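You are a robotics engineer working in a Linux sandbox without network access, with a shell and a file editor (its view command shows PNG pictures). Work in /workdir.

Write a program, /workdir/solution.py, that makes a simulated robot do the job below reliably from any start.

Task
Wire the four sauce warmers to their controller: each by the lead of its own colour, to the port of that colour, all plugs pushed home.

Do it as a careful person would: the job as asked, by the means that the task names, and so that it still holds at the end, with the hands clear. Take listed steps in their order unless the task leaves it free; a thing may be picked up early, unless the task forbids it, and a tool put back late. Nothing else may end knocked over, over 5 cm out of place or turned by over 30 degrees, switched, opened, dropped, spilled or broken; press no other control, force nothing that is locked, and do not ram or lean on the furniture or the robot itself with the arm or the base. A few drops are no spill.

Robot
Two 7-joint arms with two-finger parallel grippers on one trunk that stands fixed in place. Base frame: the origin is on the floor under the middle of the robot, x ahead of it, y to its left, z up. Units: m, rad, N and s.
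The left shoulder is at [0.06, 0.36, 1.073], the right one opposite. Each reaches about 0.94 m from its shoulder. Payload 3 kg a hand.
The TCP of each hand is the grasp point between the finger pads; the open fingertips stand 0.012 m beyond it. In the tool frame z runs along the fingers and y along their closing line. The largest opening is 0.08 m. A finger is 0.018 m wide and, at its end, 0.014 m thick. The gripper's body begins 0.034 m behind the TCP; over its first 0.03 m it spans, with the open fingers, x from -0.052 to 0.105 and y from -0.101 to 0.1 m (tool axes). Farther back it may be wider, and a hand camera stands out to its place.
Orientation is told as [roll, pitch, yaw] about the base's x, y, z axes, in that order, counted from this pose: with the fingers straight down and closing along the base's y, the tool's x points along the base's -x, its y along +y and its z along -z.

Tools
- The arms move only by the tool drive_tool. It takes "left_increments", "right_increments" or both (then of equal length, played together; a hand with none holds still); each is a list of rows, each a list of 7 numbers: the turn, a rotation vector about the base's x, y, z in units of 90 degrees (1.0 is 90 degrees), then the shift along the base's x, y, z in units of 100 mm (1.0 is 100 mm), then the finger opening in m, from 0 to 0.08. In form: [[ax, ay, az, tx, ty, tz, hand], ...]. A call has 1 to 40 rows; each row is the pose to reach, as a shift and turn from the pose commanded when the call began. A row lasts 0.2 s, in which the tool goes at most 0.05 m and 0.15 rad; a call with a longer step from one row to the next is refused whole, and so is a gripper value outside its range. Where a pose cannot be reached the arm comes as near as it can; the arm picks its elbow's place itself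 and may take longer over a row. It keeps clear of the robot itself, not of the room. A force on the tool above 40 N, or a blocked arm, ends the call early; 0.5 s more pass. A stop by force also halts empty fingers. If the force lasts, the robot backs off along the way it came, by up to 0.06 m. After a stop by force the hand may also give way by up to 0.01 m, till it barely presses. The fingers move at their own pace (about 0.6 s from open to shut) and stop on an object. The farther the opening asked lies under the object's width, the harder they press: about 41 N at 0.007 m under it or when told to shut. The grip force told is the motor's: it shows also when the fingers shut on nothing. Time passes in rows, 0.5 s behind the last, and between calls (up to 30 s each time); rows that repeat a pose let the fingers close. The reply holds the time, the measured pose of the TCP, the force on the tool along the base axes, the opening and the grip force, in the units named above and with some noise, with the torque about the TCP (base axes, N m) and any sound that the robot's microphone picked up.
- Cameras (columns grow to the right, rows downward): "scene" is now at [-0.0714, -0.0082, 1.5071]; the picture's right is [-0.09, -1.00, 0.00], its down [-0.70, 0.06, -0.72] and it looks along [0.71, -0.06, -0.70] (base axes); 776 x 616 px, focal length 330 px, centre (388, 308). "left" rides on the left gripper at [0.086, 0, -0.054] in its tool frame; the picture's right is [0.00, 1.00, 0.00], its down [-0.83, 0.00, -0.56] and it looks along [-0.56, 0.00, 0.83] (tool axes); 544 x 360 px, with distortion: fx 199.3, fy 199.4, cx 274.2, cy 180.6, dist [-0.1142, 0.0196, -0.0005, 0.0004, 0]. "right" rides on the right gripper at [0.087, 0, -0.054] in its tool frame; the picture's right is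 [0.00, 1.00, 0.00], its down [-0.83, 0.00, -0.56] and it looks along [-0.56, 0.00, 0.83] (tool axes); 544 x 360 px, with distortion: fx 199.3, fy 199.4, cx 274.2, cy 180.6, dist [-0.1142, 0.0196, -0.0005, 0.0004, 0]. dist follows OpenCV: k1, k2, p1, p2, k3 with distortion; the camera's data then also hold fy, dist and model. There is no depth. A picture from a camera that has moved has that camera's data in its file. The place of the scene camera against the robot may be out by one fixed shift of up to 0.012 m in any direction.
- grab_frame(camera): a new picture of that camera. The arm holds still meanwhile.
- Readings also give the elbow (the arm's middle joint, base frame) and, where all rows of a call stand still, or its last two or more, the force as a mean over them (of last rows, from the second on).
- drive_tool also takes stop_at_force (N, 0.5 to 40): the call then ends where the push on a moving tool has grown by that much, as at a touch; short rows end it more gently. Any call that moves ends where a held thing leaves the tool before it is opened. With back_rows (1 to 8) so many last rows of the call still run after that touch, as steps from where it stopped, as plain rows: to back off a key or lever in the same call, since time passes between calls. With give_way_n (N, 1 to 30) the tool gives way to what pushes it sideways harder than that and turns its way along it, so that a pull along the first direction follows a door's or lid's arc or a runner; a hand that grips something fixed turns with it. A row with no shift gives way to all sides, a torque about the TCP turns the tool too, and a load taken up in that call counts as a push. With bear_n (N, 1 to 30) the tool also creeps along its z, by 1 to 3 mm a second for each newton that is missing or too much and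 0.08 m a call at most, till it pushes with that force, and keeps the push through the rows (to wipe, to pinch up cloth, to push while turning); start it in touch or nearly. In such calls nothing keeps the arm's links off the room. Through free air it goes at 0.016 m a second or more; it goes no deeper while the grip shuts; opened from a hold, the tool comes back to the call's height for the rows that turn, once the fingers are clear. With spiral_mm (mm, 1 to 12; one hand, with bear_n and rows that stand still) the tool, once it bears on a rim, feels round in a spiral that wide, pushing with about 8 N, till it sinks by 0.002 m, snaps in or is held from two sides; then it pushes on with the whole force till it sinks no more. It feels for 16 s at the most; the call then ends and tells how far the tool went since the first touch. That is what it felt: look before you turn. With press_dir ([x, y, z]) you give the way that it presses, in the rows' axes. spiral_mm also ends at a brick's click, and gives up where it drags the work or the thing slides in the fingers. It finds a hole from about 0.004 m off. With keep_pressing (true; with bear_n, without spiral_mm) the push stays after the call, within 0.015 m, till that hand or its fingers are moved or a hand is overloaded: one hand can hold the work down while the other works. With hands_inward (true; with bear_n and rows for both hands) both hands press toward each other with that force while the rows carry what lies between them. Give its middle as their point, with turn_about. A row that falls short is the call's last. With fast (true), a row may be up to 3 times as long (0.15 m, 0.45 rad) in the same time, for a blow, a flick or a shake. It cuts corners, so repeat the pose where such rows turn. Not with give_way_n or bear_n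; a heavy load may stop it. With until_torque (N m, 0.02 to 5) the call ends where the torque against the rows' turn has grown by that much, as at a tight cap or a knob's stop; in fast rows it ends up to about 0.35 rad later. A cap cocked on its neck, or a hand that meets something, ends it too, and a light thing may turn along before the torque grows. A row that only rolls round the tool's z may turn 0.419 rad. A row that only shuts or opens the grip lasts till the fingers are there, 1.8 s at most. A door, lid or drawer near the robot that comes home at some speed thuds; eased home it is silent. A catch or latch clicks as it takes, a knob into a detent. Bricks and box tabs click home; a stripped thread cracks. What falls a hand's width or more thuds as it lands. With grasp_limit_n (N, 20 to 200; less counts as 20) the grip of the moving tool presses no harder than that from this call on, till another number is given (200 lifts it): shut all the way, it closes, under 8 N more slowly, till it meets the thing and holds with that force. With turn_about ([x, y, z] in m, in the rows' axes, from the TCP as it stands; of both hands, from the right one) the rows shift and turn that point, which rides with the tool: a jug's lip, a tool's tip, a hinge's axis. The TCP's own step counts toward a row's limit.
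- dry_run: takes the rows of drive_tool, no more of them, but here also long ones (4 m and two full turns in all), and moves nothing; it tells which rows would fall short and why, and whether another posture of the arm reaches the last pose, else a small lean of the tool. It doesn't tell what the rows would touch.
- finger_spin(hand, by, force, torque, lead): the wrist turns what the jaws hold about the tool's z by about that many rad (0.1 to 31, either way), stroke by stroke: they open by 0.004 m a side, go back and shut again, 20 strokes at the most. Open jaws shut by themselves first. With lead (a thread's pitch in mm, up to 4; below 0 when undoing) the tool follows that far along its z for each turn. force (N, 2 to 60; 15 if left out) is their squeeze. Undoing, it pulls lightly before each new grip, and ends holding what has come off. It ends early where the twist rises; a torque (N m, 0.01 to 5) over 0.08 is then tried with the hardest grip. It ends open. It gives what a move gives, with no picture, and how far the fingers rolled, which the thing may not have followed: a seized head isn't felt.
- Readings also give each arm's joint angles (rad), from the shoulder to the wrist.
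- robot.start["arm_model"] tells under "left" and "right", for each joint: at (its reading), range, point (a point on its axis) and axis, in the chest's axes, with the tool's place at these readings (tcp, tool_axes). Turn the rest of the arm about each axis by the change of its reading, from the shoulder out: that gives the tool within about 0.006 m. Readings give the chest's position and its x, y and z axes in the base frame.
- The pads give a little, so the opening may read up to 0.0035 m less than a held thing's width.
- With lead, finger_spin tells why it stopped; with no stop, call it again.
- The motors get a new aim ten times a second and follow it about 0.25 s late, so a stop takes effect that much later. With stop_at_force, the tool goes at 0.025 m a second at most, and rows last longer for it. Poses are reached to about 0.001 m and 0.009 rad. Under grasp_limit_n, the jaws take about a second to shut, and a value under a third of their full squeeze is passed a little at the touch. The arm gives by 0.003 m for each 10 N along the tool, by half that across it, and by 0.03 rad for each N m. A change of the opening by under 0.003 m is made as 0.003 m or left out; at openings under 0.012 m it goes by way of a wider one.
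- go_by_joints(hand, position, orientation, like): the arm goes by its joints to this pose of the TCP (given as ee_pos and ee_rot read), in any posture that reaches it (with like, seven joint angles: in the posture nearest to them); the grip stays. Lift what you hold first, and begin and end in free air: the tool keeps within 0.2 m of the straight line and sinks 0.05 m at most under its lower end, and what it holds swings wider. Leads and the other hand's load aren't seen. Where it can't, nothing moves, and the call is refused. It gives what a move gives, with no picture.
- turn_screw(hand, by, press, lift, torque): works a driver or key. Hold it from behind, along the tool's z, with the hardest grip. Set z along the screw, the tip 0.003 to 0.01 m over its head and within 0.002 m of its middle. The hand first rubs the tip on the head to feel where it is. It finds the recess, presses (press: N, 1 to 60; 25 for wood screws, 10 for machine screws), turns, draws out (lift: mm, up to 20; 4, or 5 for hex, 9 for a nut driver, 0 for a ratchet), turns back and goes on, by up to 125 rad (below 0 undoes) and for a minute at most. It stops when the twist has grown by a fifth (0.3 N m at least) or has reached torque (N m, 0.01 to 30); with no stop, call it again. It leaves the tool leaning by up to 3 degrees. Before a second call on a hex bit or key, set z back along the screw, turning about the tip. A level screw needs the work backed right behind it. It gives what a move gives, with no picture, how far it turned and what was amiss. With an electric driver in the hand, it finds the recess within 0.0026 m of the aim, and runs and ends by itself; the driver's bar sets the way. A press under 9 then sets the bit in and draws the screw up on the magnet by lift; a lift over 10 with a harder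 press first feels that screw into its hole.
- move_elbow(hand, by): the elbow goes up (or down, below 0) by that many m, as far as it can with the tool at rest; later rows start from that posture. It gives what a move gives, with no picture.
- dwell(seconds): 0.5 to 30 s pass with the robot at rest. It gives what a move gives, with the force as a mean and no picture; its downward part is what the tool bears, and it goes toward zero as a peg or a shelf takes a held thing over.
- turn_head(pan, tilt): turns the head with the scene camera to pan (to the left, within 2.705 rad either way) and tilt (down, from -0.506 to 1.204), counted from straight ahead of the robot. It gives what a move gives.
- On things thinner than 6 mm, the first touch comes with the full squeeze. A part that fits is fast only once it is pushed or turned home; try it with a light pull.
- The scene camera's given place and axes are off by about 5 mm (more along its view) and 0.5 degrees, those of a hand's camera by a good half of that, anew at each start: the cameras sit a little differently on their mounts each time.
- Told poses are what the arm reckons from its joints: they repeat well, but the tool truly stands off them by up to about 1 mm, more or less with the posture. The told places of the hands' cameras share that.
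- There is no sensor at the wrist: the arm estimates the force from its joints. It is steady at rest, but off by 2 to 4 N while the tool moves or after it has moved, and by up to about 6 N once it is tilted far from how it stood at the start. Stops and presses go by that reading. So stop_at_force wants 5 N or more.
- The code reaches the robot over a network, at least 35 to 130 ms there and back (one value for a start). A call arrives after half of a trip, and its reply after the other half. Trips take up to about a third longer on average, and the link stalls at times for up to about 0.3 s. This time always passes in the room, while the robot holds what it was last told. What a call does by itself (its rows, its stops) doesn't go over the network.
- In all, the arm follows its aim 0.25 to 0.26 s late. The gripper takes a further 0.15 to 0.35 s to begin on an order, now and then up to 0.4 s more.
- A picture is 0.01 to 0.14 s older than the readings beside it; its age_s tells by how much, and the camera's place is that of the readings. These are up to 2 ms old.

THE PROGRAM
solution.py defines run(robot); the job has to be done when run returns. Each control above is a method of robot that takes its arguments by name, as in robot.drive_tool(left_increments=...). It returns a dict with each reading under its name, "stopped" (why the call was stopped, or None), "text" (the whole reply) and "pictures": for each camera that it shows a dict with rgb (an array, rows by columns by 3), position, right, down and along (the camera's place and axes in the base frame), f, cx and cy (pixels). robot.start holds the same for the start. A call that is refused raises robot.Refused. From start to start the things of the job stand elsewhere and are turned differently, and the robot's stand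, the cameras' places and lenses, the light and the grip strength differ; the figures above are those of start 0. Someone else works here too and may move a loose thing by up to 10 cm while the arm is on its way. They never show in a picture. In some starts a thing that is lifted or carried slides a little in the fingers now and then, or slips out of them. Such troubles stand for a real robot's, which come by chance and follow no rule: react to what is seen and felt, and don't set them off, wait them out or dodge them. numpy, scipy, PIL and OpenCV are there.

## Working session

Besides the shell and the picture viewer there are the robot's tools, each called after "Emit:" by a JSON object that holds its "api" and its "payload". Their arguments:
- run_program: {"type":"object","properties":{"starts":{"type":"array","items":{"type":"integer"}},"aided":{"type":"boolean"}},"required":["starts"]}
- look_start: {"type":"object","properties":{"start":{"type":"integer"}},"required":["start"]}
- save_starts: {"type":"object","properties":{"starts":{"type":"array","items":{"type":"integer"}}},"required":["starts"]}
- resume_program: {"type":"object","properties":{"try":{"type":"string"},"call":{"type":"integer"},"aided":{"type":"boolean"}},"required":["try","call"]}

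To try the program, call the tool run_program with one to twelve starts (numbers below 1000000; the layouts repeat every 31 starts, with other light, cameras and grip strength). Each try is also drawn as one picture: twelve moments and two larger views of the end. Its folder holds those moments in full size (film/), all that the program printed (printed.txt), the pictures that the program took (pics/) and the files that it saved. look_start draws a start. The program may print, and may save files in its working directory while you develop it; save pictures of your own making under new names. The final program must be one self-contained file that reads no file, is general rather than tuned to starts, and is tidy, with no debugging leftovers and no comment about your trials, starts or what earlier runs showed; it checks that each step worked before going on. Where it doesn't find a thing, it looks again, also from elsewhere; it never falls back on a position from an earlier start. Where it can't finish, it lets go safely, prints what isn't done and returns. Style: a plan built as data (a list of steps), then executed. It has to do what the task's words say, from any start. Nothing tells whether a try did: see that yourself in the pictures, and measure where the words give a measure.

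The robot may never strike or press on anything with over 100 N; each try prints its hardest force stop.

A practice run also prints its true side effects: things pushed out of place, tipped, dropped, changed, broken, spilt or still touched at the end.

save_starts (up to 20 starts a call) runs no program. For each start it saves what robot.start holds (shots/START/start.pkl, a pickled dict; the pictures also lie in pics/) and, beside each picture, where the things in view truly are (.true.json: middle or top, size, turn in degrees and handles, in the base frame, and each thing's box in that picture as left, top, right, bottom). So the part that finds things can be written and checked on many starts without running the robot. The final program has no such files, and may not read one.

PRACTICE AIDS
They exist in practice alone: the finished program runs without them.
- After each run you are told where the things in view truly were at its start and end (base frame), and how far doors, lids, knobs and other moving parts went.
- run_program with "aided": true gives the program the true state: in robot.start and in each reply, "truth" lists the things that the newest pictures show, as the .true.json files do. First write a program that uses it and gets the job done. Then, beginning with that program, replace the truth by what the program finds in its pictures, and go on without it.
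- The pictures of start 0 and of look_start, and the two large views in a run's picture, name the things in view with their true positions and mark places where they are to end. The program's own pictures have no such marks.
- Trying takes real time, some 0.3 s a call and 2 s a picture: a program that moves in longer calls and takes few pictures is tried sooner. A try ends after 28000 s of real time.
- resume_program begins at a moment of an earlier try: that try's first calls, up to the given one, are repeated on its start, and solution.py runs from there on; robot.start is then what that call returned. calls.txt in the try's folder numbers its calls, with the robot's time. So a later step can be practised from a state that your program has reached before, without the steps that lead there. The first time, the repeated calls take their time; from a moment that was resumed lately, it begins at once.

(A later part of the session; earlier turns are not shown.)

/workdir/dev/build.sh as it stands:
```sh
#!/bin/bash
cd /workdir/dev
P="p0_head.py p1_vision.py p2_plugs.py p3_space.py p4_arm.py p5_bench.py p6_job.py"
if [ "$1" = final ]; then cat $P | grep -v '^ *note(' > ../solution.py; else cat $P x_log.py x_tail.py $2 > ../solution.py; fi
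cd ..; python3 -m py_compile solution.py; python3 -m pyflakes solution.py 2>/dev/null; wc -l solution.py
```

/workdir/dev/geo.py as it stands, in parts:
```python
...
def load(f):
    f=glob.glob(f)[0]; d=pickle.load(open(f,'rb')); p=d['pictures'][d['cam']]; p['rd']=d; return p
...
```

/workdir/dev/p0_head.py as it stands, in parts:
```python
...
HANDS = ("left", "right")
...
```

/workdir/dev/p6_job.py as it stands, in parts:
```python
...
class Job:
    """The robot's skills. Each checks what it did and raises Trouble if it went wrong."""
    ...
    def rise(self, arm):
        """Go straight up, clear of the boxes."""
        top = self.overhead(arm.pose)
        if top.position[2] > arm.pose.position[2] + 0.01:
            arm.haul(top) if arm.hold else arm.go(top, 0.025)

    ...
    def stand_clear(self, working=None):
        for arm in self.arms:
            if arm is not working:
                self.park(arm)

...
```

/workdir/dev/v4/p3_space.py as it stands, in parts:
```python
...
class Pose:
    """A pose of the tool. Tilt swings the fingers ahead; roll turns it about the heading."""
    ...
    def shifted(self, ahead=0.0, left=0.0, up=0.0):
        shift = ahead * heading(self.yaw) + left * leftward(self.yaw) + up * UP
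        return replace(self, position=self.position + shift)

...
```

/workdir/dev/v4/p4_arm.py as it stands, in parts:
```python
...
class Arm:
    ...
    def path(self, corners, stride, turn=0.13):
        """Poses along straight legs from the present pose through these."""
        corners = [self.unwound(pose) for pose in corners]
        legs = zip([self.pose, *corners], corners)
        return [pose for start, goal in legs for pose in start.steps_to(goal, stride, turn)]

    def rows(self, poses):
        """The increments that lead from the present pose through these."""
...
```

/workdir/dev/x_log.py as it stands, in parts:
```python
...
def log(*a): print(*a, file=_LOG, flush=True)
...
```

```bash
cd /workdir/dev; cat p5_bench.py
```

```text
# ---------------------------------------------------------------- the table

@dataclass(frozen=True)
class Socket:
    box: str
    colour: str

    def __str__(self):
        return f"the {self.colour} port" if self.box == CONTROLLER else f"the {self.colour} warmer"

    @property
    def partner(self):
        """The socket for the other end of the lead."""
        return Socket(self.colour if self.box == CONTROLLER else CONTROLLER, self.colour)


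class Bench:
    """What is known of the things on the table, and where that leaves room for a hand."""

    def __init__(self):
        self.table_z = BENCH_HEIGHT
        self.edge = None            # two points on the table's near edge
        self.boxes = {}
        self.loose = []             # plugs that lie on the table
        self.filled = set()         # sockets with a plug in them
        self.felt_home = set()      # those of them where it was felt to go home
        self.home = set()           # those where it is seen to be home
        self.views = []             # the latest ones, with the boxes masked out

    def at_height(self, point, height):
        return np.array([point[0], point[1], self.table_z + height])

    def from_edge(self, point):
        """How far a point lies in from the table's near edge."""
        right, left = self.edge
        return point[0] - np.interp(point[1], [right[1], left[1]], [right[0], left[0]])

    def at_edge(self, y):
        return self.at_height((-self.from_edge((0.0, y)), y), 0.0)

    def from_middle(self, point):
        """How far a point lies to the left of the controller."""
        return point[1] - self.boxes[CONTROLLER].origin[1]

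    def from_boxes(self, points):
        return np.min([distance_from_box(box, points) for box in self.boxes.values()], axis=0)

    def plug_at(self, socket, gap=0.0):
        """A plug in line with a socket, a gap short of being home."""
        box = self.boxes[socket.box]
        origin = box.socket(socket.colour) - heading(box.yaw) * (PLUG_HALF_LENGTH + gap)
        return Plug(socket.colour, origin, box.yaw)

    def sockets_for(self, colour):
        """A lead's two sockets. The warmer comes first if the lead lies in front of it."""
        port, warmer = Socket(CONTROLLER, colour), Socket(colour, colour)
        ways = [abs(plug.origin[1] - self.boxes[colour].origin[1]) for plug in self.plugs_of(colour)]
        return (warmer, port) if ways and sum(ways) < 0.22 * len(ways) else (port, warmer)

    def onward(self, socket):
        """The way along the table from a socket to its partner."""
        return np.array([0.0, np.sign(self.plug_at(socket.partner).origin[1] - self.plug_at(socket).origin[1]), 0.0])

    def plugs_of(self, colour):
        return [plug for plug in self.loose if plug.colour == colour and self.from_edge(plug.origin) > -0.005]

    def plugs_for(self, socket):
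        """The loose plugs for a socket. The left plug suits the left socket; that leaves no loop in the lead."""
        plugs = self.plugs_of(socket.colour)
        left = leftward(sum(wrap(plug.yaw) for plug in plugs) / 2)
        return sorted(plugs, key=lambda plug: plug.origin @ left * self.onward(socket)[1])

    def trace(self, plug, length=0.6 * LEAD_LENGTH):
        return trace_lead(self.views, plug, length, self.table_z)

    def pinned(self, colour):
        """Where a loose lead runs under a box, as (length of lead up to there, plug, point), the shortest first."""
        places = []
        for plug in self.plugs_of(colour):
            points = np.array([plug.origin, *(spot.origin for spot in self.trace(plug))])
            gaps = self.from_boxes(points)
            gaps[-1] -= 0.012 * (len(points) * TRACE_STEP < 0.6 * LEAD_LENGTH)
            places += [(index * TRACE_STEP, plug, points[index]) for index in np.flatnonzero(gaps < 0.003)[:1]]
        return sorted(places, key=lambda place: place[0])

    def apron(self, socket):
        """Points on the table under a plugged-in plug and the part of its lead that stands in the air."""
        plug = self.plug_at(socket)
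        return self.at_height(plug.origin, PLUG_HALF_WIDTH) - np.outer(np.linspace(0, APRON, 9), heading(plug.yaw))

    def course(self, socket, plug):
        """Points along which the lead will roughly lie once this plug is in the socket."""
        apron = self.apron(socket)
        return np.vstack([apron, np.linspace(apron[-1], plug.origin - 0.18 * heading(plug.yaw), 25)])

    def in_the_way(self, socket, plug, other):
        """Whether another plug would be covered or pushed off the table if this one went into the socket."""
        apron = self.apron(socket)
        if other.colour != plug.colour:
            return distance_from_plug(other, apron).min() < 0.015
        return (distance_from_plug(other, self.course(socket, plug)).min() < 0.025
                or (apron[-1] - other.origin) @ heading(plug.yaw) > 0.06
                or self.from_edge(other.origin) < EDGE_MARGIN)

    def loose_count(self, colour):
        return 2 - sum(socket.colour == colour for socket in self.filled)

    def others(self, plug):
        return [other for other in self.loose
                if other.colour != plug.colour or np.linalg.norm(other.origin - plug.origin) > 0.012]

    # -------- taking in pictures

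    def table_only(self, view):
        """The view without the boxes and the plugs that stick in them."""
        solids = [part for box in self.boxes.values() for part in box_outlines(box)]
        return view.without(solids + [plug_corners(self.plug_at(socket)) for socket in self.filled])

    def update_box(self, name, views, area=None, tolerance=0.0):
        """Find a box again where it was, else in the area. Tells whether it was seen.

        A place that is known is kept unless the new one differs by more than the tolerance.
        """
        known = self.boxes.get(name)
        found = self.refit(known, views) if known else []
        if area and not found:
            neighbours = [box for other, box in self.boxes.items() if other != name]
            found = [box for box in find_boxes(views, name, area, self.table_z)
                     if all(distance_from_box(other, footprint(box)).min() > 0 for other in neighbours)]
        if found and not known:
            self.boxes[name] = found[0]
        elif found and np.linalg.norm(footprint(found[0])[:5] - footprint(known)[:5], axis=1).max() > tolerance:
            note('box', name, known, '->', found[0])
            self.boxes[name] = replace(found[0], colours=known.colours)
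        return bool(found)

    def refit(self, box, views):
        """The box where it was, or pushed a little back, if the views show it there."""
        for back in (0.0, 0.007, 0.014):
            origin = self.at_height(box.origin + back * heading(box.yaw), SOCKET_HEIGHT)
            fitted, agreeing = fit_box(views, replace(box, origin=origin), height_doubt=0.001)
            if agreeing > 0.5:
                return [fitted]
        return []

    def update_plugs(self, views):
        """Find all loose plugs in front of the boxes."""
        self.views = [self.table_only(view) for view in views]
        middle = self.boxes[CONTROLLER].origin[1]
        area = (min(point[0] for point in self.edge) - 0.01, max(box.origin[0] for box in self.boxes.values()) + 0.03,
                middle - TABLE_END - 0.03, middle + TABLE_END + 0.03)
        self.loose = []
        for colour in COLOURS:
            if self.loose_count(colour):
                self.loose += find_plugs(self.views, colour, area, self.table_z)[:self.loose_count(colour)]

    def update_boxes_near(self, view, point):
        for name, box in list(self.boxes.items()):
            if distance_from_box(box, point) < 0.16:
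                self.update_box(name, [view], tolerance=0.003)

    def update_near(self, view, point):
        """Take in a close view of the things round a point."""
        self.update_boxes_near(view, point)
        view = self.table_only(view)
        self.views.append(view)
        self.loose = [plug for plug in self.loose if np.linalg.norm(plug.origin - point) > 0.085]
        for colour in COLOURS:
            for plug in find_plugs([view], colour, around(point, 0.1), self.table_z)[:self.loose_count(colour)]:
                self.loose = self.others(plug) + [plug]

    # -------- room and clutter

    def room(self, poses, opening, apart_from=None):
        """The least distance of the hand from the boxes and from the plugs that stick in them."""
        points = hand_at(poses, opening)
        gaps = [distance_from_box(box, points).min() for box in self.boxes.values()
                if min(np.linalg.norm(box.origin - pose.position) for pose in poses) < 0.35]
        gaps += [distance_from_plug(self.plug_at(socket, way), points + sag * UP).min()
                 for socket in self.filled - {apart_from} for way, sag in ((0.0, 0.0), (0.035, 0.008))]
        return min([points[:, :len(HAND_POINTS), 2].min() - self.table_z - 0.003, *gaps])

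    def room_from_loose(self, poses, opening, plug):
        """The least distance of the hand from the loose plugs other than this one."""
        points = hand_at(poses, opening).reshape(-1, 3)
        return min((distance_from_plug(other, points).min() for other in self.others(plug)), default=1.0)

    def covered(self, place, xs, ys, height, colours=tuple(COLOURS), views=None):
        """The share of a patch that leads cover. It is given in the frame of a plug or a spot."""
        points = carry(frame(turned("z", place.yaw), self.at_height(place.origin, height)), grid(xs, ys, [0.0]))
        return seen_leads(views or self.views, colours, points).mean()

    def finger_clutter(self, plug, grasp, views=None):
        """How far leads cover the table under the left and the right finger and on their way in."""
        spot = Plug(plug.colour, plug.origin + grasp.along * heading(plug.yaw), plug.yaw + grasp.turn)
        xs, ys = np.linspace(-0.01, 0.01, 9), np.linspace(0.008, grasp.opening / 2 + 0.015, 9)
        return [self.covered(spot, xs, side * ys, LEAD_RADIUS, views=views) for side in (1, -1)]

    # -------- choosing how to take hold

    def grasps_for(self, plug, penalties):
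        """The ways of taking a plug that leave room for the hand, as (cost, grasp)."""
        views = [self.views[-1].without([plug_body(plug)])]
        foreign = [colour for colour in COLOURS if colour != plug.colour]
        width = np.linspace(-0.005, 0.005, 5)
        options = []
        for along, turn in grid([0.0, -0.005, -0.01, 0.005, 0.01], GRASP_TURNS):
            beside = self.finger_clutter(plug, Grasp(along, turn), views)
            across = self.covered(plug, np.linspace(along - 0.01, PLUG_TIP, 15), width,
                                  2 * PLUG_HALF_WIDTH + LEAD_RADIUS, foreign, self.views[-1:])
            cost = 35 * abs(along) + 0.6 * (along > 0) + 25 * across
            options += [(cost + 10 * sum(beside), Grasp(along, turn)),
                        (cost + 0.2 + sum(beside) + 2 * min(beside), Grasp(along, turn, clearance=0.005))]
        for entry, turn in grid(GRASP_ENTRIES, [0.0, math.pi]):
            clutter = (sum(self.finger_clutter(plug, Grasp(entry, turn), views))
                       + self.covered(plug, entry + np.linspace(-0.01, 0.01, 9), width, LEAD_RADIUS, foreign, views))
            options.append((1.5 + 10 * abs(entry) + 6 * clutter, Grasp(0.0, turn, entry=entry)))
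        options = [(cost + penalties[grasp.kind] + abs(math.sin(grasp.turn)) + grasp.backward * (0.3 if grasp.entry else 1)
                    + (TILT - tilt) + 1.5 * abs(roll), replace(grasp, tilt=tilt, roll=roll))
                   for cost, grasp in options for tilt, roll in GRASP_LEANS]
        return self.with_room(plug, options)

    def with_room(self, plug, options):
        """The cheaper of these grasps that leave room for the hand; little room costs more."""
        kept, best = [], math.inf
        for cost, grasp in sorted(options, key=lambda option: option[0]):
            if cost > best + 1.5:
                break
            if grasp.reach > 0.0155:
                continue
            poses = [grasp.pose(plug), grasp.entry_pose(plug)] if grasp.entry else [grasp.pose(plug)]
            room = min(self.room(poses, grasp.opening), self.room_from_loose(poses, grasp.opening, plug) + 0.002)
            if room > 0.002:
                kept.append((cost + 150 * max(0.0, 0.006 - room), grasp))
                best = min(best, kept[-1][0])
        return kept

    def pinches_for(self, spots):
        """The ways of pinching a lead, best close behind its plug, as (cost, pose, index of the spot)."""
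        options = []
        for index, spot in list(enumerate(spots))[3:-2:2]:
            if self.from_edge(spot.origin) > 0.012:
                grasps = [Grasp(0.0, turn, 0.0, 0.0, -0.001) for turn in GRASP_TURNS]
                costs = [abs(math.sin(grasp.turn)) + 0.2 * abs(wrap(spot.yaw + grasp.turn)) + 0.03 * abs(index - 6)
                         + 15 * sum(self.finger_clutter(spot, grasp)) for grasp in grasps]
                lying = replace(spot, colour=None, origin=self.at_height(spot.origin, PLUG_HALF_WIDTH))
                options += [(cost, grasp.pose(lying), index) for cost, grasp in self.with_room(lying, zip(costs, grasps))]
        return options

    def rake_for(self, plug):
        """Where shut fingers come down behind a plug to draw it into the open."""
        box = min(self.boxes.values(), key=lambda box: distance_from_box(box, plug.origin))
        fingers, options = finger_points(0.0), []
        for turn, along, tilt, roll in grid([0.0, 0.25, -0.25, 0.5, -0.5], [-0.011, -0.02, 0.0],
                                            [TILT, 0.38], [0.0, 0.17, -0.17, 0.34, -0.34]):
            pose = Pose(plug.origin + along * heading(plug.yaw), box.yaw + turn, tilt, roll)
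            pose = pose.shifted(0.01, up=self.table_z + 0.003 - carry(pose.place, fingers)[:, 2].min())
            while distance_from_plug(plug, carry(pose.place, fingers)).min() < 0.0025:
                pose = pose.shifted(0.001)
            room = min(self.room([pose], 0.0), self.room_from_loose([pose], 0.0, plug) + 0.002)
            slant = abs(math.cos(plug.yaw - pose.yaw))
            cost = (0.4 * abs(turn) + 0.7 * slant + 15 * abs(along + 0.011) + 2 * (tilt - TILT) + abs(roll)
                    + 200 * max(0.0, 0.004 - room))
            options.append((cost, pose))
        return min(options, key=lambda option: option[0])[1]

    # -------- choosing where to go

    def exposure(self, plug, course=()):
        """How badly a plug would lie: near the edge, the boxes, other plugs, or leads that stand in the air."""
        leads = np.vstack([np.zeros((1, 3)), *course, *(self.apron(socket) for socket in self.filled)])
        track = plug.origin - np.outer([0.0, 0.04, 0.08], heading(plug.yaw))
        from_plugs = min((distance_from_plug(other, track).min() for other in self.loose), default=1.0)
        return (2 * max(0.0, 0.095 - self.from_edge(plug.origin)) + 2 * max(0.0, 0.07 - self.from_boxes(plug.origin))
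                + 4 * max(0.0, 0.04 - from_plugs) + 8 * max(0.0, 0.035 - distance_from_plug(plug, leads).min()))

    def clutter(self, plug):
        """How far leads cover the table under and beside a place for a plug."""
        xs = np.linspace(-0.024, 0.024, 13)
        return (self.covered(plug, xs, np.linspace(-0.008, 0.008, 5), LEAD_RADIUS)
                + self.covered(plug, xs, np.linspace(-0.03, 0.03, 16), LEAD_RADIUS))

    def free_places(self, plug, suits, course=()):
        """Places to move a plug to that suit the caller, the best first. Going pin first is best."""
        def effort(place):
            shift = (place.origin - plug.origin) * [1, 1, 0]
            return (0.6 * np.linalg.norm(shift) + max(0.0, -shift @ heading(plug.yaw))
                    + 0.03 * abs(wrap(place.yaw - plug.yaw)))

        def is_open(place):
            beside_the_boxes = abs(self.from_middle(place.origin)) > TABLE_END - 0.12
            return beside_the_boxes or place.origin[0] < self.boxes[CONTROLLER].origin[0] - 0.055

        corner = [max(point[0] for point in self.edge), self.boxes[CONTROLLER].origin[1]]
        places = [Plug(plug.colour, self.at_height(corner + spot[:2], PLUG_HALF_WIDTH), spot[2])
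                  for spot in grid(np.arange(0.045, 0.23, 0.013), np.linspace(-0.66, 0.66, 89), np.linspace(-1.5, 1.5, 7))]
        places = (place for place in sorted(places, key=effort) if is_open(place) and suits(place))
        costs = [(effort(place) + self.exposure(place, course), place) for place in itertools.islice(places, 2000)]
        likely = sorted(costs, key=lambda pair: pair[0])[:500]
        return [place for _, place in sorted(likely, key=lambda pair: pair[0] + self.clutter(pair[1]))]

    def tow_goals(self, pose, end, trailing, colour):
        """Poses to draw a pinched lead to, the best first. A length of it trails toward a point."""
        anchors = [self.plug_at(socket).origin for socket in self.filled if socket.colour == colour]
        goals = []
        for way, angle in grid([0.05, 0.08, 0.12, 0.16, 0.21], np.arange(24) * math.pi / 12):
            goal = replace(pose, position=pose.position + way * heading(angle))
            back = (end - goal.position) * [1, 1, 0]
            drawn = np.linalg.norm(back) - trailing
            plug = Plug(colour, self.at_height(end - drawn * back / np.linalg.norm(back), PLUG_HALF_WIDTH),
                        math.atan2(back[1], back[0]))
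            if (self.from_edge(goal.position) > 0.02 and self.room(pose.steps_to(goal, 0.03), FINGER_GAP) > 0.002
                    and all(np.linalg.norm(goal.position - anchor) < LEAD_LENGTH - trailing - 0.02 for anchor in anchors)):
                cost = self.exposure(plug) + self.clutter(plug) if drawn > 0.035 else 2 - 5 * drawn
                goals.append((cost + 0.3 * way, goal))
        return [goal for _, goal in sorted(goals, key=lambda goal: goal[0])]

    def approach_for(self, socket, hold):
        """The best way in at a socket, as (room, roll about the plug, gap to come down at)."""
        options = []
        for roll, gap in grid(np.linspace(-0.6, 0.6, 13), [0.024, 0.016]):
            last, first = (hold.pose(self.plug_at(socket, way), roll) for way in (0.0, gap))
            room = self.room([last, first, first.shifted(up=0.025), first.shifted(up=0.055)], 2 * PLUG_HALF_WIDTH, socket)
            options.append((abs(roll) - 10 * gap + 200 * max(0.0, 0.003 - room), room, roll, gap))
        return min(options)[1:]
```

Emit:
{"api": "resume_program", "payload": {"try": "022_start9", "call": 286, "aided": true}}

```text
start 9: the program ran to its end; ended at 965 s after 204 calls; force stops 0; side effects: none; picture: runs/027_start9/film.png
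truly, at the start (base frame, m): red lead middle [0.575, -0.273, 0.742]; red plug middle [0.617, -0.128, 0.746], turned -14.0 degrees; red plug middle [0.657, -0.146, 0.746], turned -17.0 degrees; yellow lead middle [0.7, 0.199, 0.743]; yellow plug middle [0.627, 0.068, 0.746], turned -136.0 degrees; yellow plug middle [0.668, 0.051, 0.746], turned 167.0 degrees; green lead middle [0.699, -0.206, 0.742]; green plug middle [0.671, -0.055, 0.746], turned 103.0 degrees; green plug middle [0.714, -0.061, 0.746], turned 64.0 degrees; blue lead middle [0.746, 0.3, 0.744]; blue plug middle [0.692, 0.157, 0.746], turned -90.0 degrees; blue plug middle [0.739, 0.151, 0.746], turned 148.0 degrees; pesto warmer middle [0.807, -0.142, 0.808], turned -91.0 degrees; curry warmer middle [0.839, 0.241, 0.808], turned -87.0 degrees; gravy warmer middle [0.828, 0.401, 0.808], turned -73.0 degrees; cream warmer middle [0.873, -0.308, 0.808], turned -103.0 degrees
truly, at the end (base frame, m): red lead middle [0.649, -0.459, 0.743]; red plug middle [0.731, -0.551, 0.747], turned 103.0 degrees; red plug middle [0.78, -0.545, 0.746], turned 2.0 degrees; yellow lead middle [0.723, 0.465, 0.747]; yellow plug middle [0.75, 0.604, 0.746], turned -160.0 degrees; yellow plug middle [0.704, 0.585, 0.749], turned 122.0 degrees; green lead middle [0.606, -0.065, 0.752]; green plug middle [0.728, -0.141, 0.774], turned 65.0 degrees; green plug middle [0.756, -0.017, 0.774], turned -22.0 degrees; blue lead middle [0.594, 0.122, 0.693]; blue plug middle [0.758, 0.027, 0.774], turned -140.0 degrees; blue plug middle [0.554, 0.151, 0.492], turned 135.0 degrees; gravy warmer middle [0.828, 0.4, 0.808], turned -73.0 degrees
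abort troubles
```

```bash
cd /workdir/dev; cat ../runs/027_start9/log.txt | grep -v "^  #" | cut -c1-200 | head -70; cat p2_plugs.py | sed -n '/def find_hanging/,/^def /p'
```

```text
filled the green port the blue port the green warmer
STEP connect the blue warmer @24 p12
   hang 0.71823746 [66.7 67.1 71.8 73.1] 
hanging blue[552. 150. 495.] y0 p0.0 @46 p20
      err [-2. -1.  3.]
TROUBLE the hanging blue plug is out of reach @49 p20
   hang 0.7165446 [68.1 67.7 72.4 71.7] 
hanging blue[552. 150. 495.] y0 p0.0 @71 p28
      err [-2. -1.  3.]
straighten [-0.8 -0.4  0.7  2.6  0.3  0.9 -0.4] [-0.1 -0.3 -0.1  2.6 -0.   0.9 -0.1] @72 p28
TROUBLE the hanging blue plug is out of reach @75 p28
straighten [-0.4 -0.3  0.3  2.6  0.1  0.9 -0.2] [ 0.5 -0.4 -0.7  2.6 -0.3  0.9  0.1] @91 p34
   hang 0.7350911 [67.5 69.1 74.  73.5] 
hanging blue[552. 150. 495.] y0 p0.0 @98 p36
      err [-2. -1.  3.]
TROUBLE the hanging blue plug is out of reach @101 p36
   hang 0.7326764 [66.8 67.3 74.5 73.3] 
hanging blue[552. 150. 495.] y0 p0.0 @123 p44
      err [-2. -1.  3.]
straighten [-0.9 -0.4  0.7  2.6  0.4  0.9 -0.4] [-0.1 -0.3 -0.1  2.6 -0.   0.9 -0.1] @124 p44
TROUBLE the hanging blue plug is out of reach @127 p44
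   hang 0.72254694 [66.9 68.2 72.9 72.3] 
hanging blue[552. 150. 495.] y0 p0.0 @149 p52
      err [-2. -1.  3.]
TROUBLE the hanging blue plug is out of reach @152 p52
straighten [-0.4 -0.3  0.2  2.6  0.1  0.9 -0.2] [ 0.5 -0.4 -0.7  2.6 -0.3  0.9  0.1] @168 p58
   hang 0.7153657 [67.9 67.1 73.3 71.5] 
hanging blue[552. 150. 495.] y0 p0.0 @175 p60
      err [-2. -1.  3.]
straighten [-0.9 -0.4  0.7  2.6  0.4  0.9 -0.4] [-0.1 -0.3 -0.1  2.6 -0.   0.9 -0.1] @176 p60
TROUBLE the hanging blue plug is out of reach @179 p60
   hang 0.7219294 [67.8 69.8 74.6 72.2] 
hanging blue[552. 150. 495.] y0 p0.0 @201 p68
      err [-2. -1.  3.]
TROUBLE the hanging blue plug is out of reach @204 p68
def find_hanging(views, colour, middle, reach, step):
    """The middle of a plug in the air, within reach of a point each way; None unless two views show one."""
    ways = [np.arange(-way, way, step) for way in reach]
    points = (middle + grid(*ways)).reshape(-1, len(ways[2]), 3)
    shown = []
    for view in views:
        blur = 0.005 * view.picture["f"] / np.linalg.norm((view.camera[:3, 3] - middle)[::2])
        shown.append(sample(cv2.GaussianBlur(view.maps[colour] * view.clear, (0, 0), blur), view.project(points)).ravel())
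    second = np.sort(shown, axis=0)[-2]
    best = np.argmax(second + np.mean(shown, axis=0))
    note('   hang', second[best], np.array(shown)[:, best] * 100)
    return points.reshape(-1, 3)[best] if second[best] > 0.35 else None


def measure_slip(view, hold):
```

```bash
cd /workdir/dev; cat p4_arm.py; sed -n 1,171p p3_space.py; grep -n "^  #" ../runs/027_start9/log.txt | sed -n 40,52p | cut -c1-600
```

```text
# ---------------------------------------------------------------- arms

class Trouble(Exception):
    """Something didn't go as planned; the robot has to look again."""


class Arm:
    """One arm with its gripper and its camera."""

    def __init__(self, robot, hand):
        self.robot, self.hand, self.side = robot, hand, SIDE[hand]
        self.eye = Eye(robot.start, hand)
        self.pose = Pose(np.zeros(3), 0.0)
        self.read(robot.start)
        self.asked_opening = min(self.opening, 0.08)
        self.hold = None            # how it holds a plug, if it does
        self.rest_joints = None     # its posture when it first stood at rest

    def read(self, reply):
        tool = told_tool(reply, self.hand)
        yaw, roll, pitch = Rotation.from_matrix(tool[:3, :3] @ FINGERS_DOWN).as_euler("ZXY")
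        self.pose = Pose(tool[:3, 3], self.pose.yaw + wrap(yaw - self.pose.yaw), -pitch, roll)
        self.opening = reply[self.hand + "_opening"]
        self.force = np.array(reply[self.hand + "_wrist_force"])
        self.joints = np.array(reply[self.hand + "_joint angles"])

    def unwound(self, pose):
        """The same pose, with the count of turns that suits the wrist."""
        middle = -0.87 * self.side
        return replace(pose, yaw=middle + wrap(pose.yaw - middle))

    def spare_reach(self, pose):
        """Roughly how much farther the arm could stretch at this pose; below zero it falls short."""
        if abs(self.unwound(pose).yaw + 0.87 * self.side) > 2.9:
            return -1.0
        along = pose.place[:3, 2]
        wrist = pose.position - 0.207 * along - SHOULDER * [1, self.side, 1]
        return 0.712 - math.hypot(wrist @ along, np.linalg.norm(np.cross(wrist, along)) - 0.088)

    def within_reach(self, pose):
        """The pose, drawn toward the shoulder as far as it has to be."""
        inward = (SHOULDER * [1, self.side, 1] - pose.position) * [1, 1, 0]
        nearer = [replace(pose, position=pose.position + share * inward) for share in np.arange(0, 0.4, 0.01)]
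        return next((pose for pose in nearer if self.spare_reach(pose) > 0.01), pose)

    def can_follow(self, corners):
        """Whether the arm could go through these poses from where it is."""
        try:
            reply = self.robot.dry_run(**self.rows(self.path(corners, 0.3, 0.8)))
        except self.robot.Refused:
            return False
        return f"{self.hand} hand would fall short" not in reply

    def path(self, corners, stride, turn=0.13):
        """Poses along straight legs from the present pose through these."""
        corners = [self.unwound(pose) for pose in corners]
        legs = zip([self.pose, *corners], corners)
        return [pose for start, goal in legs for pose in start.steps_to(goal, stride, turn)]

    def rows(self, poses):
        """The increments that lead from the present pose through these."""
        start = self.pose.place
        rows = []
        for pose in poses:
            turn = Rotation.from_matrix(pose.place[:3, :3] @ start[:3, :3].T).as_rotvec() / (math.pi / 2)
            shift = (pose.position - self.pose.position) / 0.1
            rows.append([float(value) for value in (*turn, *shift, self.asked_opening)])
        return {self.hand + "_increments": rows}

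    def drive(self, poses, **options):
        try:
            reply = self.robot.drive_tool(**self.rows(poses), **options)
        except self.robot.Refused as refusal:
            raise Trouble(f"a move of the {self.hand} arm was refused: {refusal}")
        self.read(reply)
        return reply

    def follow(self, goal, stride, **options):
        """Move straight to a pose. Returns why the arm was stopped, if it was."""
        goal = self.unwound(goal)
        while True:
            poses = self.path([goal], stride)
            batch = poses[:20]
            stopped = self.drive(batch, **options)["stopped"]
            if stopped:
                return stopped
            if np.linalg.norm(self.pose.position - batch[-1].position) > 0.008 or abs(self.pose.yaw - batch[-1].yaw) > 0.08:
                raise Trouble(f"the {self.hand} arm fell short")
            if len(batch) == len(poses):
                return None

    def go(self, goal, stride=0.04):
        """Move through free air."""
        stopped = self.follow(goal, stride)
        if stopped:
            raise Trouble(f"the {self.hand} arm was stopped: {stopped}")

    def feel(self, goal, force=8.0, enough=0.001, stride=0.004):
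        """Move gently toward a pose till something is touched. Returns how far off it still is.

        The force reading jumps at times, so a stop counts only if the hand gets no farther.
        """
        off = math.inf
        for _ in range(6):
            stopped = self.follow(goal, stride, stop_at_force=force)
            before, off = off, np.linalg.norm(goal.position - self.pose.position)
            if not stopped or off < enough or before - off < 0.002 or np.linalg.norm(self.force) > 10:
                break
        return off

    def touch(self, goal, doubt):
        """Go down till the table is touched; that may be short of the goal by up to the doubt."""
        return self.feel(goal.shifted(up=doubt), 6.0) < 0.003 and self.feel(goal, 6.0, doubt, 0.001) < doubt

    def haul(self, goal):
        """Move with a lead in tow, and slacken it if it catches on something."""
        start = self.pose
        for _ in range(2):
            stopped = self.follow(goal, 0.02, stop_at_force=10.0)
            if self.hold and self.opening < 0.009:
                raise Trouble(f"the {self.hold.colour} plug slipped out of the fingers")
            if not stopped:
                return
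            note('haul stop', self.force, self.opening)
            if np.linalg.norm(self.force) > 9:
                break
        self.go(self.pose.steps_to(start, 0.03, 0.3)[0], 0.02)
        raise Trouble(f"the {self.hand} hand or its lead is caught")

    def nudge(self, shift):
        """Shift the aim as it stands, and let the arm settle."""
        return self.drive([replace(self.pose, position=self.pose.position + shift)] * 2)

    def twist(self, hold, shift, angles):
        """Shift the aim likewise, while rolling to and fro about the held plug's axis."""
        plug, corners = hold.plug(self.pose), []
        strokes = round(2 * TWIST / np.ptp(angles))
        for count, angle in enumerate([*angles * strokes, 0.0]):
            pose = hold.pose(replace(plug, origin=plug.origin + shift * (1.0 if count else 0.5)), self.pose.roll + angle)
            corners += [replace(pose, tilt=self.pose.tilt)] * 2
        return self.drive(self.path(corners, 0.01, 0.145))

    def grip(self, opening):
        self.asked_opening = opening
        self.drive([self.pose] * 2)

    def straighten(self):
        """At the resting place, undo any drift of the arm's posture."""
        if self.rest_joints is None:
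            self.rest_joints = self.joints
        elif np.abs(self.joints - self.rest_joints).max() > 0.6:
            note('straighten', self.joints, self.rest_joints)
            with contextlib.suppress(self.robot.Refused):
                self.read(self.robot.go_by_joints(hand=self.hand, position=self.pose.position.tolist(),
                                                  orientation=[0.0, 0.0, 0.0], like=self.rest_joints.tolist()))

    def look(self):
        picture = self.robot.grab_frame(camera=self.hand)["pictures"][self.hand]
        return View(picture, self.eye, self.opening)


# ---------------------------------------------------------------- room for the hand

@dataclass(frozen=True)
class Pose:
    """A pose of the tool. Tilt swings the fingers ahead; roll turns it about the heading."""
    position: np.ndarray
    yaw: float
    tilt: float = TILT
    roll: float = 0.0

    @property
    def place(self):
        return frame(turned("ZXY", [self.yaw, self.roll, -self.tilt]) @ FINGERS_DOWN, self.position)

    def shifted(self, ahead=0.0, left=0.0, up=0.0):
        shift = ahead * heading(self.yaw) + left * leftward(self.yaw) + up * UP
        return replace(self, position=self.position + shift)

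    def at_height(self, z):
        return self.shifted(up=z - self.position[2])

    def steps_to(self, goal, stride, turn=0.13):
        """Evenly spaced poses up to the goal."""
        first, last = (np.array([*pose.position, pose.yaw, pose.tilt, pose.roll]) for pose in (self, goal))
        change = last - first
        count = math.ceil(max(np.linalg.norm(change[:3]) / stride, np.linalg.norm(change[3:]) / turn, 1))
        return [Pose(state[:3], *state[3:]) for state in np.linspace(first, last, count + 1)[1:]]


def hand_points():
    """Points over the gripper's body, its camera and the wrist, in the tool frame."""
    points = [grid([0.075, 0.093, 0.11], [-0.02, 0.0, 0.02], [-0.04, -0.06, -0.08])]
    for y in np.linspace(-0.102, 0.102, 21):
        front = np.interp(abs(y), [0.018, 0.102], [-0.052, -0.021])
        back = np.interp(abs(y), [0.03, 0.102], [0.032, 0.021])
        points.append(grid(np.linspace(front, back, 5), [y], [-0.034]))
        points.append(grid([front, back], [y], [-0.055, -0.075, -0.1]))
    for angle in np.arange(12) * math.pi / 6:
        points.append(grid([0.05 * math.cos(angle)], [0.05 * math.sin(angle)], [-0.11, -0.14]))
    return np.vstack(points)


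HAND_POINTS = hand_points()


@functools.lru_cache(maxsize=64)
def finger_points(opening):
    """Points over both fingers, in the tool frame."""
    tips = grid([-0.009, 0.009], opening / 2 + np.array([0.0, 0.014]), [FINGERTIP, 0.006, 0.0, -0.01])
    roots = grid([-0.011, 0.011], [opening / 2 + 0.027], [-0.024])
    one = np.vstack([tips, roots])
    return np.vstack([one, one * [1, -1, 1]])


def hand_at(poses, opening):
    """Points over the whole hand at each of these poses, in the base frame."""
    points = np.vstack([HAND_POINTS, finger_points(opening)])
    return np.array([carry(pose.place, points) for pose in poses])


def outside_by(excess):
    """Distance from a solid, given how far points lie beyond each of its bounds."""
    return np.linalg.norm(np.maximum(excess, 0), axis=-1) + np.minimum(excess.max(-1), 0)


def distance_from_box(box, points):
    local = carry(np.linalg.inv(box.place), points) + SOCKET_HEIGHT * UP
    depth, width = WARMER_SIZE if box.is_warmer else CONTROLLER_SIZE
    half = np.array([depth, width, BASE_HEIGHT]) / 2
    distance = outside_by(np.abs(local - half * [1, 0, 1]) - half)
    if box.is_warmer:
        from_axis = np.hypot(local[..., 0] - POT_SETBACK, local[..., 1])
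        for radius, top in POT:
            distance = np.minimum(distance, outside_by(np.stack([from_axis - radius, local[..., 2] - top], -1)))
    return distance


def distance_from_plug(plug, points):
    local = carry(np.linalg.inv(plug.place), points)
    return outside_by(np.abs(local) - [PLUG_TIP, PLUG_HALF_WIDTH, PLUG_HALF_WIDTH])


def plug_corners(plug):
    """Corner points round a plug, in the base frame."""
    return carry(plug.place, grid([-PLUG_TAIL, PLUG_TIP], [-0.008, 0.008], [-0.008, 0.008]))


def plug_body(plug):
    """The corners of a plug's square body, with a margin for blur."""
    return carry(plug.place, grid([-0.016, 0.016], [-0.009, 0.009], [-0.0065, 0.0075]))


def box_outlines(box):
    """Corner points of each convex part of a box, in the base frame."""
    depth, width = WARMER_SIZE if box.is_warmer else CONTROLLER_SIZE
    parts = [grid([0, depth], [-width / 2, width / 2], [0.004, BASE_HEIGHT])]
    if box.is_warmer:
        (radius, top), _ = POT
        ring = [heading(angle) * (radius + 0.004) + [POT_SETBACK, 0, 0] for angle in np.arange(12) * math.pi / 6]
        parts.append(np.vstack([ring + BASE_HEIGHT * UP, ring + top * UP]))
    return [carry(box.place, part - SOCKET_HEIGHT * UP) for part in parts]


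def footprint(box):
    """Points over the middle of a box's base, in the base frame."""
    depth, width = WARMER_SIZE if box.is_warmer else CONTROLLER_SIZE
    return carry(box.place, grid(depth * np.linspace(0.1, 0.9, 5), width * np.linspace(-0.4, 0.4, 5), [0.0]))


@dataclass(frozen=True)
class Grasp:
    """A way to take a plug or a lead off the table."""
    along: float = 0.0          # where the fingers meet it, from its middle toward the pin
    turn: float = 0.0           # of the hand against it; it swings into line as the fingers shut
    tilt: float = TILT
    roll: float = 0.0
    clearance: float = 0.001    # of the fingertips over what it lies on
    entry: float = 0.0          # how far along from there they come down, to push a covering lead off

    @property
    def kind(self):
        return "sliding" if self.entry else "direct"

    @property
    def opening(self):
        return FINGER_GAP * (1 + abs(math.tan(self.turn)))

    @property
    def backward(self):
        return math.cos(self.turn) < 0

    @property
    def reach(self):
        """How far beyond the TCP the plug's axis comes to lie."""
        place = Pose(np.zeros(3), 0.0, self.tilt, self.roll).place
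        lowest = carry(place, finger_points(self.opening))[:, 2].min()
        return (self.clearance - PLUG_HALF_WIDTH - lowest) / -place[2, 2]

    def pose(self, plug):
        pose = Pose(plug.origin + self.along * heading(plug.yaw), plug.yaw + self.turn, self.tilt, self.roll)
        return replace(pose, position=pose.position - self.reach * pose.place[:3, 2])

    def entry_pose(self, plug):
        return replace(self, along=self.along + self.entry).pose(plug)


@dataclass(frozen=True)
class Hold:
    """How a plug sits in the fingers."""
    colour: str
    offset: np.ndarray          # of its middle from the TCP: ahead, left, up
    tilt: float                 # of the tool when the plug is level
    backward: bool = False      # the pin points at the camera
    sure: bool = True           # the plug can't have moved since it was last seen

    def pose(self, plug, roll=0.0):
        """The pose that brings the held plug to where this one is."""
        yaw = plug.yaw + math.pi * self.backward
        return Pose(plug.origin - turned("ZX", [yaw, roll]) @ self.offset, yaw, self.tilt, roll)

    def plug(self, pose):
        """Where the held plug is at a pose of the hand."""
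        origin = pose.position + turned("ZX", [pose.yaw, pose.roll]) @ self.offset
        return Plug(self.colour, origin, pose.yaw + math.pi * self.backward)


def plain_hold(colour):
    """The hold that the plain grasp gives."""
    return Hold(colour, Grasp().reach * np.array([math.sin(TILT), 0.0, -math.cos(TILT)]), TILT)
42:  #40 [715.2 2s] l5 [0.4699, 0.4192, 1.0106] [0.004, -0.002, 0.0] F [-1.9, -0.9, -0.5] op 0.0796   
43:  #41 [717.5 2s] r9 [0.381, -0.0994, 0.9106] [-0.005, 0.002, -0.004] F [-0.6, -3.0, 1.7] op 0.0801   
44:  #42 [719.0 1s] r4 [0.3824, -0.1005, 0.7697] [0.002, 0.005, 0.007] F [-1.2, -0.4, 1.6] op 0.0801   
45:  #43 pic 19 right
46:  #44 [721.4 1s] r5 [0.3827, -0.2991, 0.7702] [-0.004, -0.003, 0.002] F [-1.0, -2.0, 1.3] op 0.0801   
47:  #45 pic 20 right
48:  #46 [724.1 2s] r6 [0.3823, -0.2997, 0.9093] [-0.004, -0.003, 0.0] F [0.1, -0.1, 0.7] op 0.0801   
52:  #47 [726.6 2s] r5 [0.4702, -0.4192, 1.0102] [0.001, 0.002, -0.002] F [-1.4, 0.3, 2.0] op 0.0801   
53:  #48 dry [('left hand would fall short', 'row 2, 3, 4 (row 2: joint 5, 7 at its end (1 is at the shoulder); short by 0.004 m and 0.017 rad; another posture of the arm reaches the last pose)')] 0.3s
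54:  #49 dry [('right hand would fall short', 'row 3, 4 (row 3: joint 2, 7 at its end (1 is at the shoulder); short by 0.023 m and 0.017 rad; another posture of the arm reaches the last pose)')] 0.4s
56:  #50 [729.6 2s] l7 [0.5997, 0.2009, 0.9799] [-0.002, 0.002, 0.002] F [-0.4, -0.3, -1.3] op 0.0796   
57:  #51 pic 21 left
58:  #52 [732.5 2s] r7 [0.5995, -0.2017, 0.9807] [0.001, 0.002, -0.002] F [-1.1, -1.9, -0.6] op 0.0801   
```

```bash
cd /workdir/dev; cat x_log.py; cat p0_head.py
```

```text
# ---- dev only
import pickle, time
_LOG = open('log.txt', 'a')
np.set_printoptions(precision=4, suppress=True, linewidth=200)
def log(*a): print(*a, file=_LOG, flush=True)
class Spy:
    def __init__(s, r): s.r = r; s.start = r.start; s.Refused = r.Refused; s.n = 0; s.calls = 0; s.truth = r.start.get('truth'); s.last = dict(r.start); s.tag = ''
    def __getattr__(s, name):
        def call(**kw):
            t = time.time(); rep = getattr(s.r, name)(**kw); s.calls += 1
            s.truth = rep.get('truth', s.truth)
            if name == 'grab_frame':
                s.n += 1; pickle.dump({**s.last, **rep, 'cam': kw['camera']}, open(f'p{s.n:03d}_{s.tag}_{kw["camera"]}.pkl', 'wb'))
                log(f'  #{s.calls} pic {s.n} {kw["camera"]}')
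            elif name == 'dry_run': log(f'  #{s.calls} dry', [(k, str(rep[k])[:150]) for k in rep if 'short' in k], '%.1fs' % (time.time() - t))
            else:
                s.last.update(rep)
                for h in HANDS:
                    if h + '_increments' in kw or kw.get('hand') == h:
                        extra = [l for l in rep['text'].split('\n') if 'joints allow' not in l and not l.startswith(('left_', 'right_', 'clock', 'chest', 'head', 'truth'))]
                        log(f"  #{s.calls} [{rep['clock']:.1f} {time.time()-t:.0f}s] {h[0]}{len(kw.get(h+'_increments',[]))}", rep[h+'_ee_pos'], rep[h+'_ee_rot'], 'F', rep[h+'_wrist_force'], 'op', rep[h+'_opening'], {k: v for k, v in kw.items() if 'incr' not in k} or '', rep['stopped'] or '', extra or '')
            return rep
        return call
def tplugs(spy, c): return [np.array(t['centre']) for t in spy.truth or [] if t['name'] == c + ' plug']
"""Wire four sauce warmers to their controller, each by the lead of its own colour.

The hand cameras are first calibrated on the robot's own fingertips. The boxes and
plugs are then found by fitting their shapes to the pictures. The plan is a list of
steps, one for each socket: fetch a plug of its colour, push it home, check the seat.
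"""
import collections
import contextlib
import copy
import functools
import itertools
import math
from dataclasses import dataclass, field, replace

import cv2
import numpy as np
from scipy.optimize import least_squares
from scipy.spatial.transform import Rotation

HANDS = ("left", "right")
SIDE = {"left": 1, "right": -1}
UP = np.array([0.0, 0.0, 1.0])
CONTROLLER = "controller"      # the warmers go by their colours

# Sizes of the things, in metres.
BENCH_HEIGHT = 0.74            # first guess for the search; then measured by touch
SOCKET_HEIGHT = 0.0342         # over the table
BASE_HEIGHT = 0.062            # of the controller, and of a warmer without its pot
WARMER_SIZE = 0.13, 0.115      # depth and width
CONTROLLER_SIZE = 0.12, 0.2
POT_SETBACK = 0.077            # of the pot's axis behind the warmer's front
POT = (0.043, 0.12), (0.012, 0.137)   # radius and top of the pot and of its knob
PORT_PITCH = 0.0444
PLUG_HALF_WIDTH = 0.0065
PLUG_HALF_LENGTH = 0.0135      # of the square body
PLUG_TIP = 0.0235              # from the middle of the body
PLUG_TAIL = 0.0245
PLUG_ROUNDING = 0.002
PIN_LENGTH = PLUG_TIP - PLUG_HALF_LENGTH
LEAD_LENGTH = 0.51
LEAD_RADIUS = 0.002
TRACE_STEP = 0.004             # between the spots at which a lead is traced
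EDGE_MARGIN = 0.03             # a plug nearer to the table's edge isn't safe from falling
TABLE_END = 0.68               # how far to either side of the controller the table is used
ASIDE = 0.36                   # a plug farther out than this is clear of the leads being wired
APRON = 0.085                  # how far behind a plugged-in plug its lead comes down to the table

# The hand.
FINGERTIP = 0.012              # beyond the TCP
FINGER_GAP = 0.022             # opening that goes round a plug
SHOULDER = np.array([0.06, 0.36, 1.073])
TILT = 0.3                     # at work; keeps the gripper's body back from the pots
REACHING_TILT = 1.3            # for a plug that hangs in front of the table
TWIST = 0.28                   # from one end of a stroke to the other, in working a plug in
STIFFNESS = 3500.0             # of the arm, in newtons a metre
TRAVEL_HEIGHT = 0.17           # of the TCP over the table; clears the pots
TOW_HEIGHT = 0.015             # by which a pinched lead is lifted
CARRY_HEIGHTS = 0.098, 0.115, 0.135, TRAVEL_HEIGHT   # the lower, the less the rest of the lead stirs

# Turns of the hand against a plug, and its leans as (tilt, roll), that a grasp may have.
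GRASP_TURNS = [spin + turn for spin in (0.0, math.pi) for turn in (0.0, 0.22, -0.22, 0.45, -0.45)]
GRASP_LEANS = [(tilt, roll) for tilt in (TILT, 0.15, 0.0) for roll in (0.0, 0.12, -0.12, 0.23, -0.23, 0.33, -0.33)]

# Where along a covered plug the open fingers may come down, to slide up to its body from there.
GRASP_ENTRIES = -0.024, -0.034, -0.046, 0.036, 0.048

# Shifts of the places from which the hands look over the table: ahead, outward, up.
VANTAGE_SHIFTS = (0.0, 0.0, 0.0), (0.02, 0.2, 0.0), (-0.05, 0.09, -0.04), (0.04, -0.07, -0.05)

# Colours as (log red/green, log green/blue).
WOOD = np.array([0.18, 0.27])
COLOURS = {
    "green": np.array([-0.50, 0.42]),
    "blue": np.array([-0.37, -0.50]),
    "yellow": np.array([0.32, 1.15]),
    "red": np.array([1.00, 0.20]),
}


# ---------------------------------------------------------------- geometry

def heading(yaw):
    return np.array([math.cos(yaw), math.sin(yaw), 0.0])


def leftward(yaw):
    return heading(yaw + math.pi / 2)


def wrap(angle):
    return (angle + math.pi) % (2 * math.pi) - math.pi


def turned(order, angles):
    return Rotation.from_euler(order, angles).as_matrix()


def frame(axes, origin):
    matrix = np.eye(4)
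    matrix[:3, :3], matrix[:3, 3] = axes, origin
    return matrix


def carry(matrix, points):
    """Points given in a frame, as seen from outside it."""
    return np.asarray(points) @ matrix[:3, :3].T + matrix[:3, 3]


def grid(*axes):
    return np.array(list(itertools.product(*axes)), float)


def ramp(values, low, high):
    return np.clip((values - low) / (high - low), 0.0, 1.0)


FINGERS_DOWN = np.diag([-1.0, 1.0, -1.0])


def told_tool(readings, hand):
    """The tool's frame from a set of readings."""
    axes = turned("xyz", readings[hand + "_ee_rot"]) @ FINGERS_DOWN
    return frame(axes, readings[hand + "_ee_pos"])
```

```bash
cd /workdir; python3 -c "
import pickle,glob,numpy as np
f=glob.glob('shots/*/start.pkl')[0]
s=pickle.load(open(f,'rb'))
m=s['arm_model']
print(m.keys())
for k,v in m['left'].items():
    print(k, v if not isinstance(v,list) else '')
    if isinstance(v,list):
        for j in v: print('   ',j)
"; grep -n "joint" runs/027_start9/calls.txt | head -3; sed -n 44,50p runs/027_start9/calls.txt | cut -c1-200
```

```text
dict_keys(['left', 'right'])
at 
    0.26197
    0.10629
    0.09913
    1.93854
    -0.01152
    1.09799
    0.36634
range 
    [-2.86234, 2.86234]
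    [-1.72788, 1.72788]
    [-2.86234, 2.86234]
    [0.10472, 3.03687]
    [-2.86234, 2.86234]
    [-0.57596, 3.12414]
    [-3.64774, 2.07694]
point 
    [0.06, 0.36, 0.0]
    [0.06, 0.36, 0.0]
    [0.0924, 0.3513, 0.3142]
    [0.1691, 0.3223, 0.3055]
    [0.5237, 0.1875, 0.2039]
    [0.5237, 0.1875, 0.2039]
    [0.6058, 0.156, 0.0968]
axis 
    [0.0, 0.0, -1.0]
    [0.259, 0.9659, 0.0]
    [-0.1024, 0.0275, -0.9944]
    [0.3527, 0.9357, -0.0105]
    [-0.8311, 0.3184, 0.4559]
    [0.3576, 0.9339, -0.0002]
    [0.0006, 0.0, 1.0]
slides 
    False
    False
    False
    False
    False
    False
    False
tcp 
    0.6058
    0.156
    -0.0032
tool_axes 
    [-1.0, -0.0005, 0.0006]
    [-0.0005, 1.0, 0.0]
    [-0.0006, 0.0, -1.0]
187:187 446.3 s go_by_joints
191:191 454.8 s go_by_joints
359:359 766.5 s go_by_joints
44 101.4 s drive_tool
45 102.8 s drive_tool
46 104.2 s drive_tool
47 106.2 s drive_tool
48 106.3 s grab_frame
49 108.7 s drive_tool
50 112.4 s drive_tool
```

```bash
cd /workdir/dev; cat > e_tmp.py <<'EOF'

def _run(spy):
    start = dict(spy.start); start['pictures'] = {}
    for h in HANDS:
        rep = spy.grab_frame(camera=h); pics = {**start['pictures'], **rep['pictures']}; start.update(rep); start['pictures'] = pics
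    spy.start = start; spy.last.update(start)
    job = Job(spy)
    for arm in job.arms: job.rise(arm)
    job.stand_clear()
    arm = job.arms[0]
    for y in (0.0, 0.15, 0.3, 0.45):
        for z in (0.48, 0.6):
            for tilt in (0.85, 1.0, 1.2):
                row = []
                for yaw in (-0.9, -0.6, -0.3, 0.0, 0.3, 0.6):
                    at = Pose(np.array([0.555, y, z]), yaw, tilt)
                    before = at.shifted(-0.09)
                    front = Pose(np.array([0.42, before.position[1], 0.91]), yaw, 0.3)
                    low = replace(before, position=before.position * [0, 1, 1] + [0.42, 0, 0])
                    rep = spy.r.dry_run(**arm.rows(arm.path([front, low, before, at], 0.15, 0.4)))
                    s = rep.get('left hand would fall short')
                    import re
                    row.append('ok' if s is None else re.sub(r'\(1 is.*?shoulder\)|; another.*|row | at its end|and .* rad', '', s)[:44])
                log('G', y, z, tilt, ' | '.join(row))
EOF
./build.sh dev e_tmp.py
```

```text
2134 solution.py
```

Emit:
{"api": "resume_program", "payload": {"try": "022_start9", "call": 286, "aided": true}}

```text
start 9: the program ran to its end; ended at 690 s after 148 calls; force stops 0; side effects: none; picture: runs/028_start9/film.png
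truly, at the start (base frame, m): red lead middle [0.575, -0.273, 0.742]; red plug middle [0.617, -0.128, 0.746], turned -14.0 degrees; red plug middle [0.657, -0.146, 0.746], turned -17.0 degrees; yellow lead middle [0.7, 0.199, 0.743]; yellow plug middle [0.627, 0.068, 0.746], turned -136.0 degrees; yellow plug middle [0.668, 0.051, 0.746], turned 167.0 degrees; green lead middle [0.699, -0.206, 0.742]; green plug middle [0.671, -0.055, 0.746], turned 103.0 degrees; green plug middle [0.714, -0.061, 0.746], turned 64.0 degrees; blue lead middle [0.746, 0.3, 0.744]; blue plug middle [0.692, 0.157, 0.746], turned -90.0 degrees; blue plug middle [0.739, 0.151, 0.746], turned 148.0 degrees; pesto warmer middle [0.807, -0.142, 0.808], turned -91.0 degrees; curry warmer middle [0.839, 0.241, 0.808], turned -87.0 degrees; gravy warmer middle [0.828, 0.401, 0.808], turned -73.0 degrees; cream warmer middle [0.873, -0.308, 0.808], turned -103.0 degrees
truly, at the end (base frame, m): red lead middle [0.649, -0.459, 0.743]; red plug middle [0.731, -0.551, 0.747], turned 103.0 degrees; red plug middle [0.78, -0.545, 0.746], turned 2.0 degrees; yellow lead middle [0.723, 0.465, 0.747]; yellow plug middle [0.75, 0.604, 0.746], turned -160.0 degrees; yellow plug middle [0.704, 0.585, 0.749], turned 122.0 degrees; green lead middle [0.606, -0.065, 0.752]; green plug middle [0.728, -0.141, 0.774], turned 65.0 degrees; green plug middle [0.756, -0.017, 0.774], turned -22.0 degrees; blue lead middle [0.594, 0.122, 0.693]; blue plug middle [0.758, 0.027, 0.774], turned -140.0 degrees; blue plug middle [0.554, 0.151, 0.492], turned 135.0 degrees; gravy warmer middle [0.828, 0.4, 0.808], turned -73.0 degrees
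```

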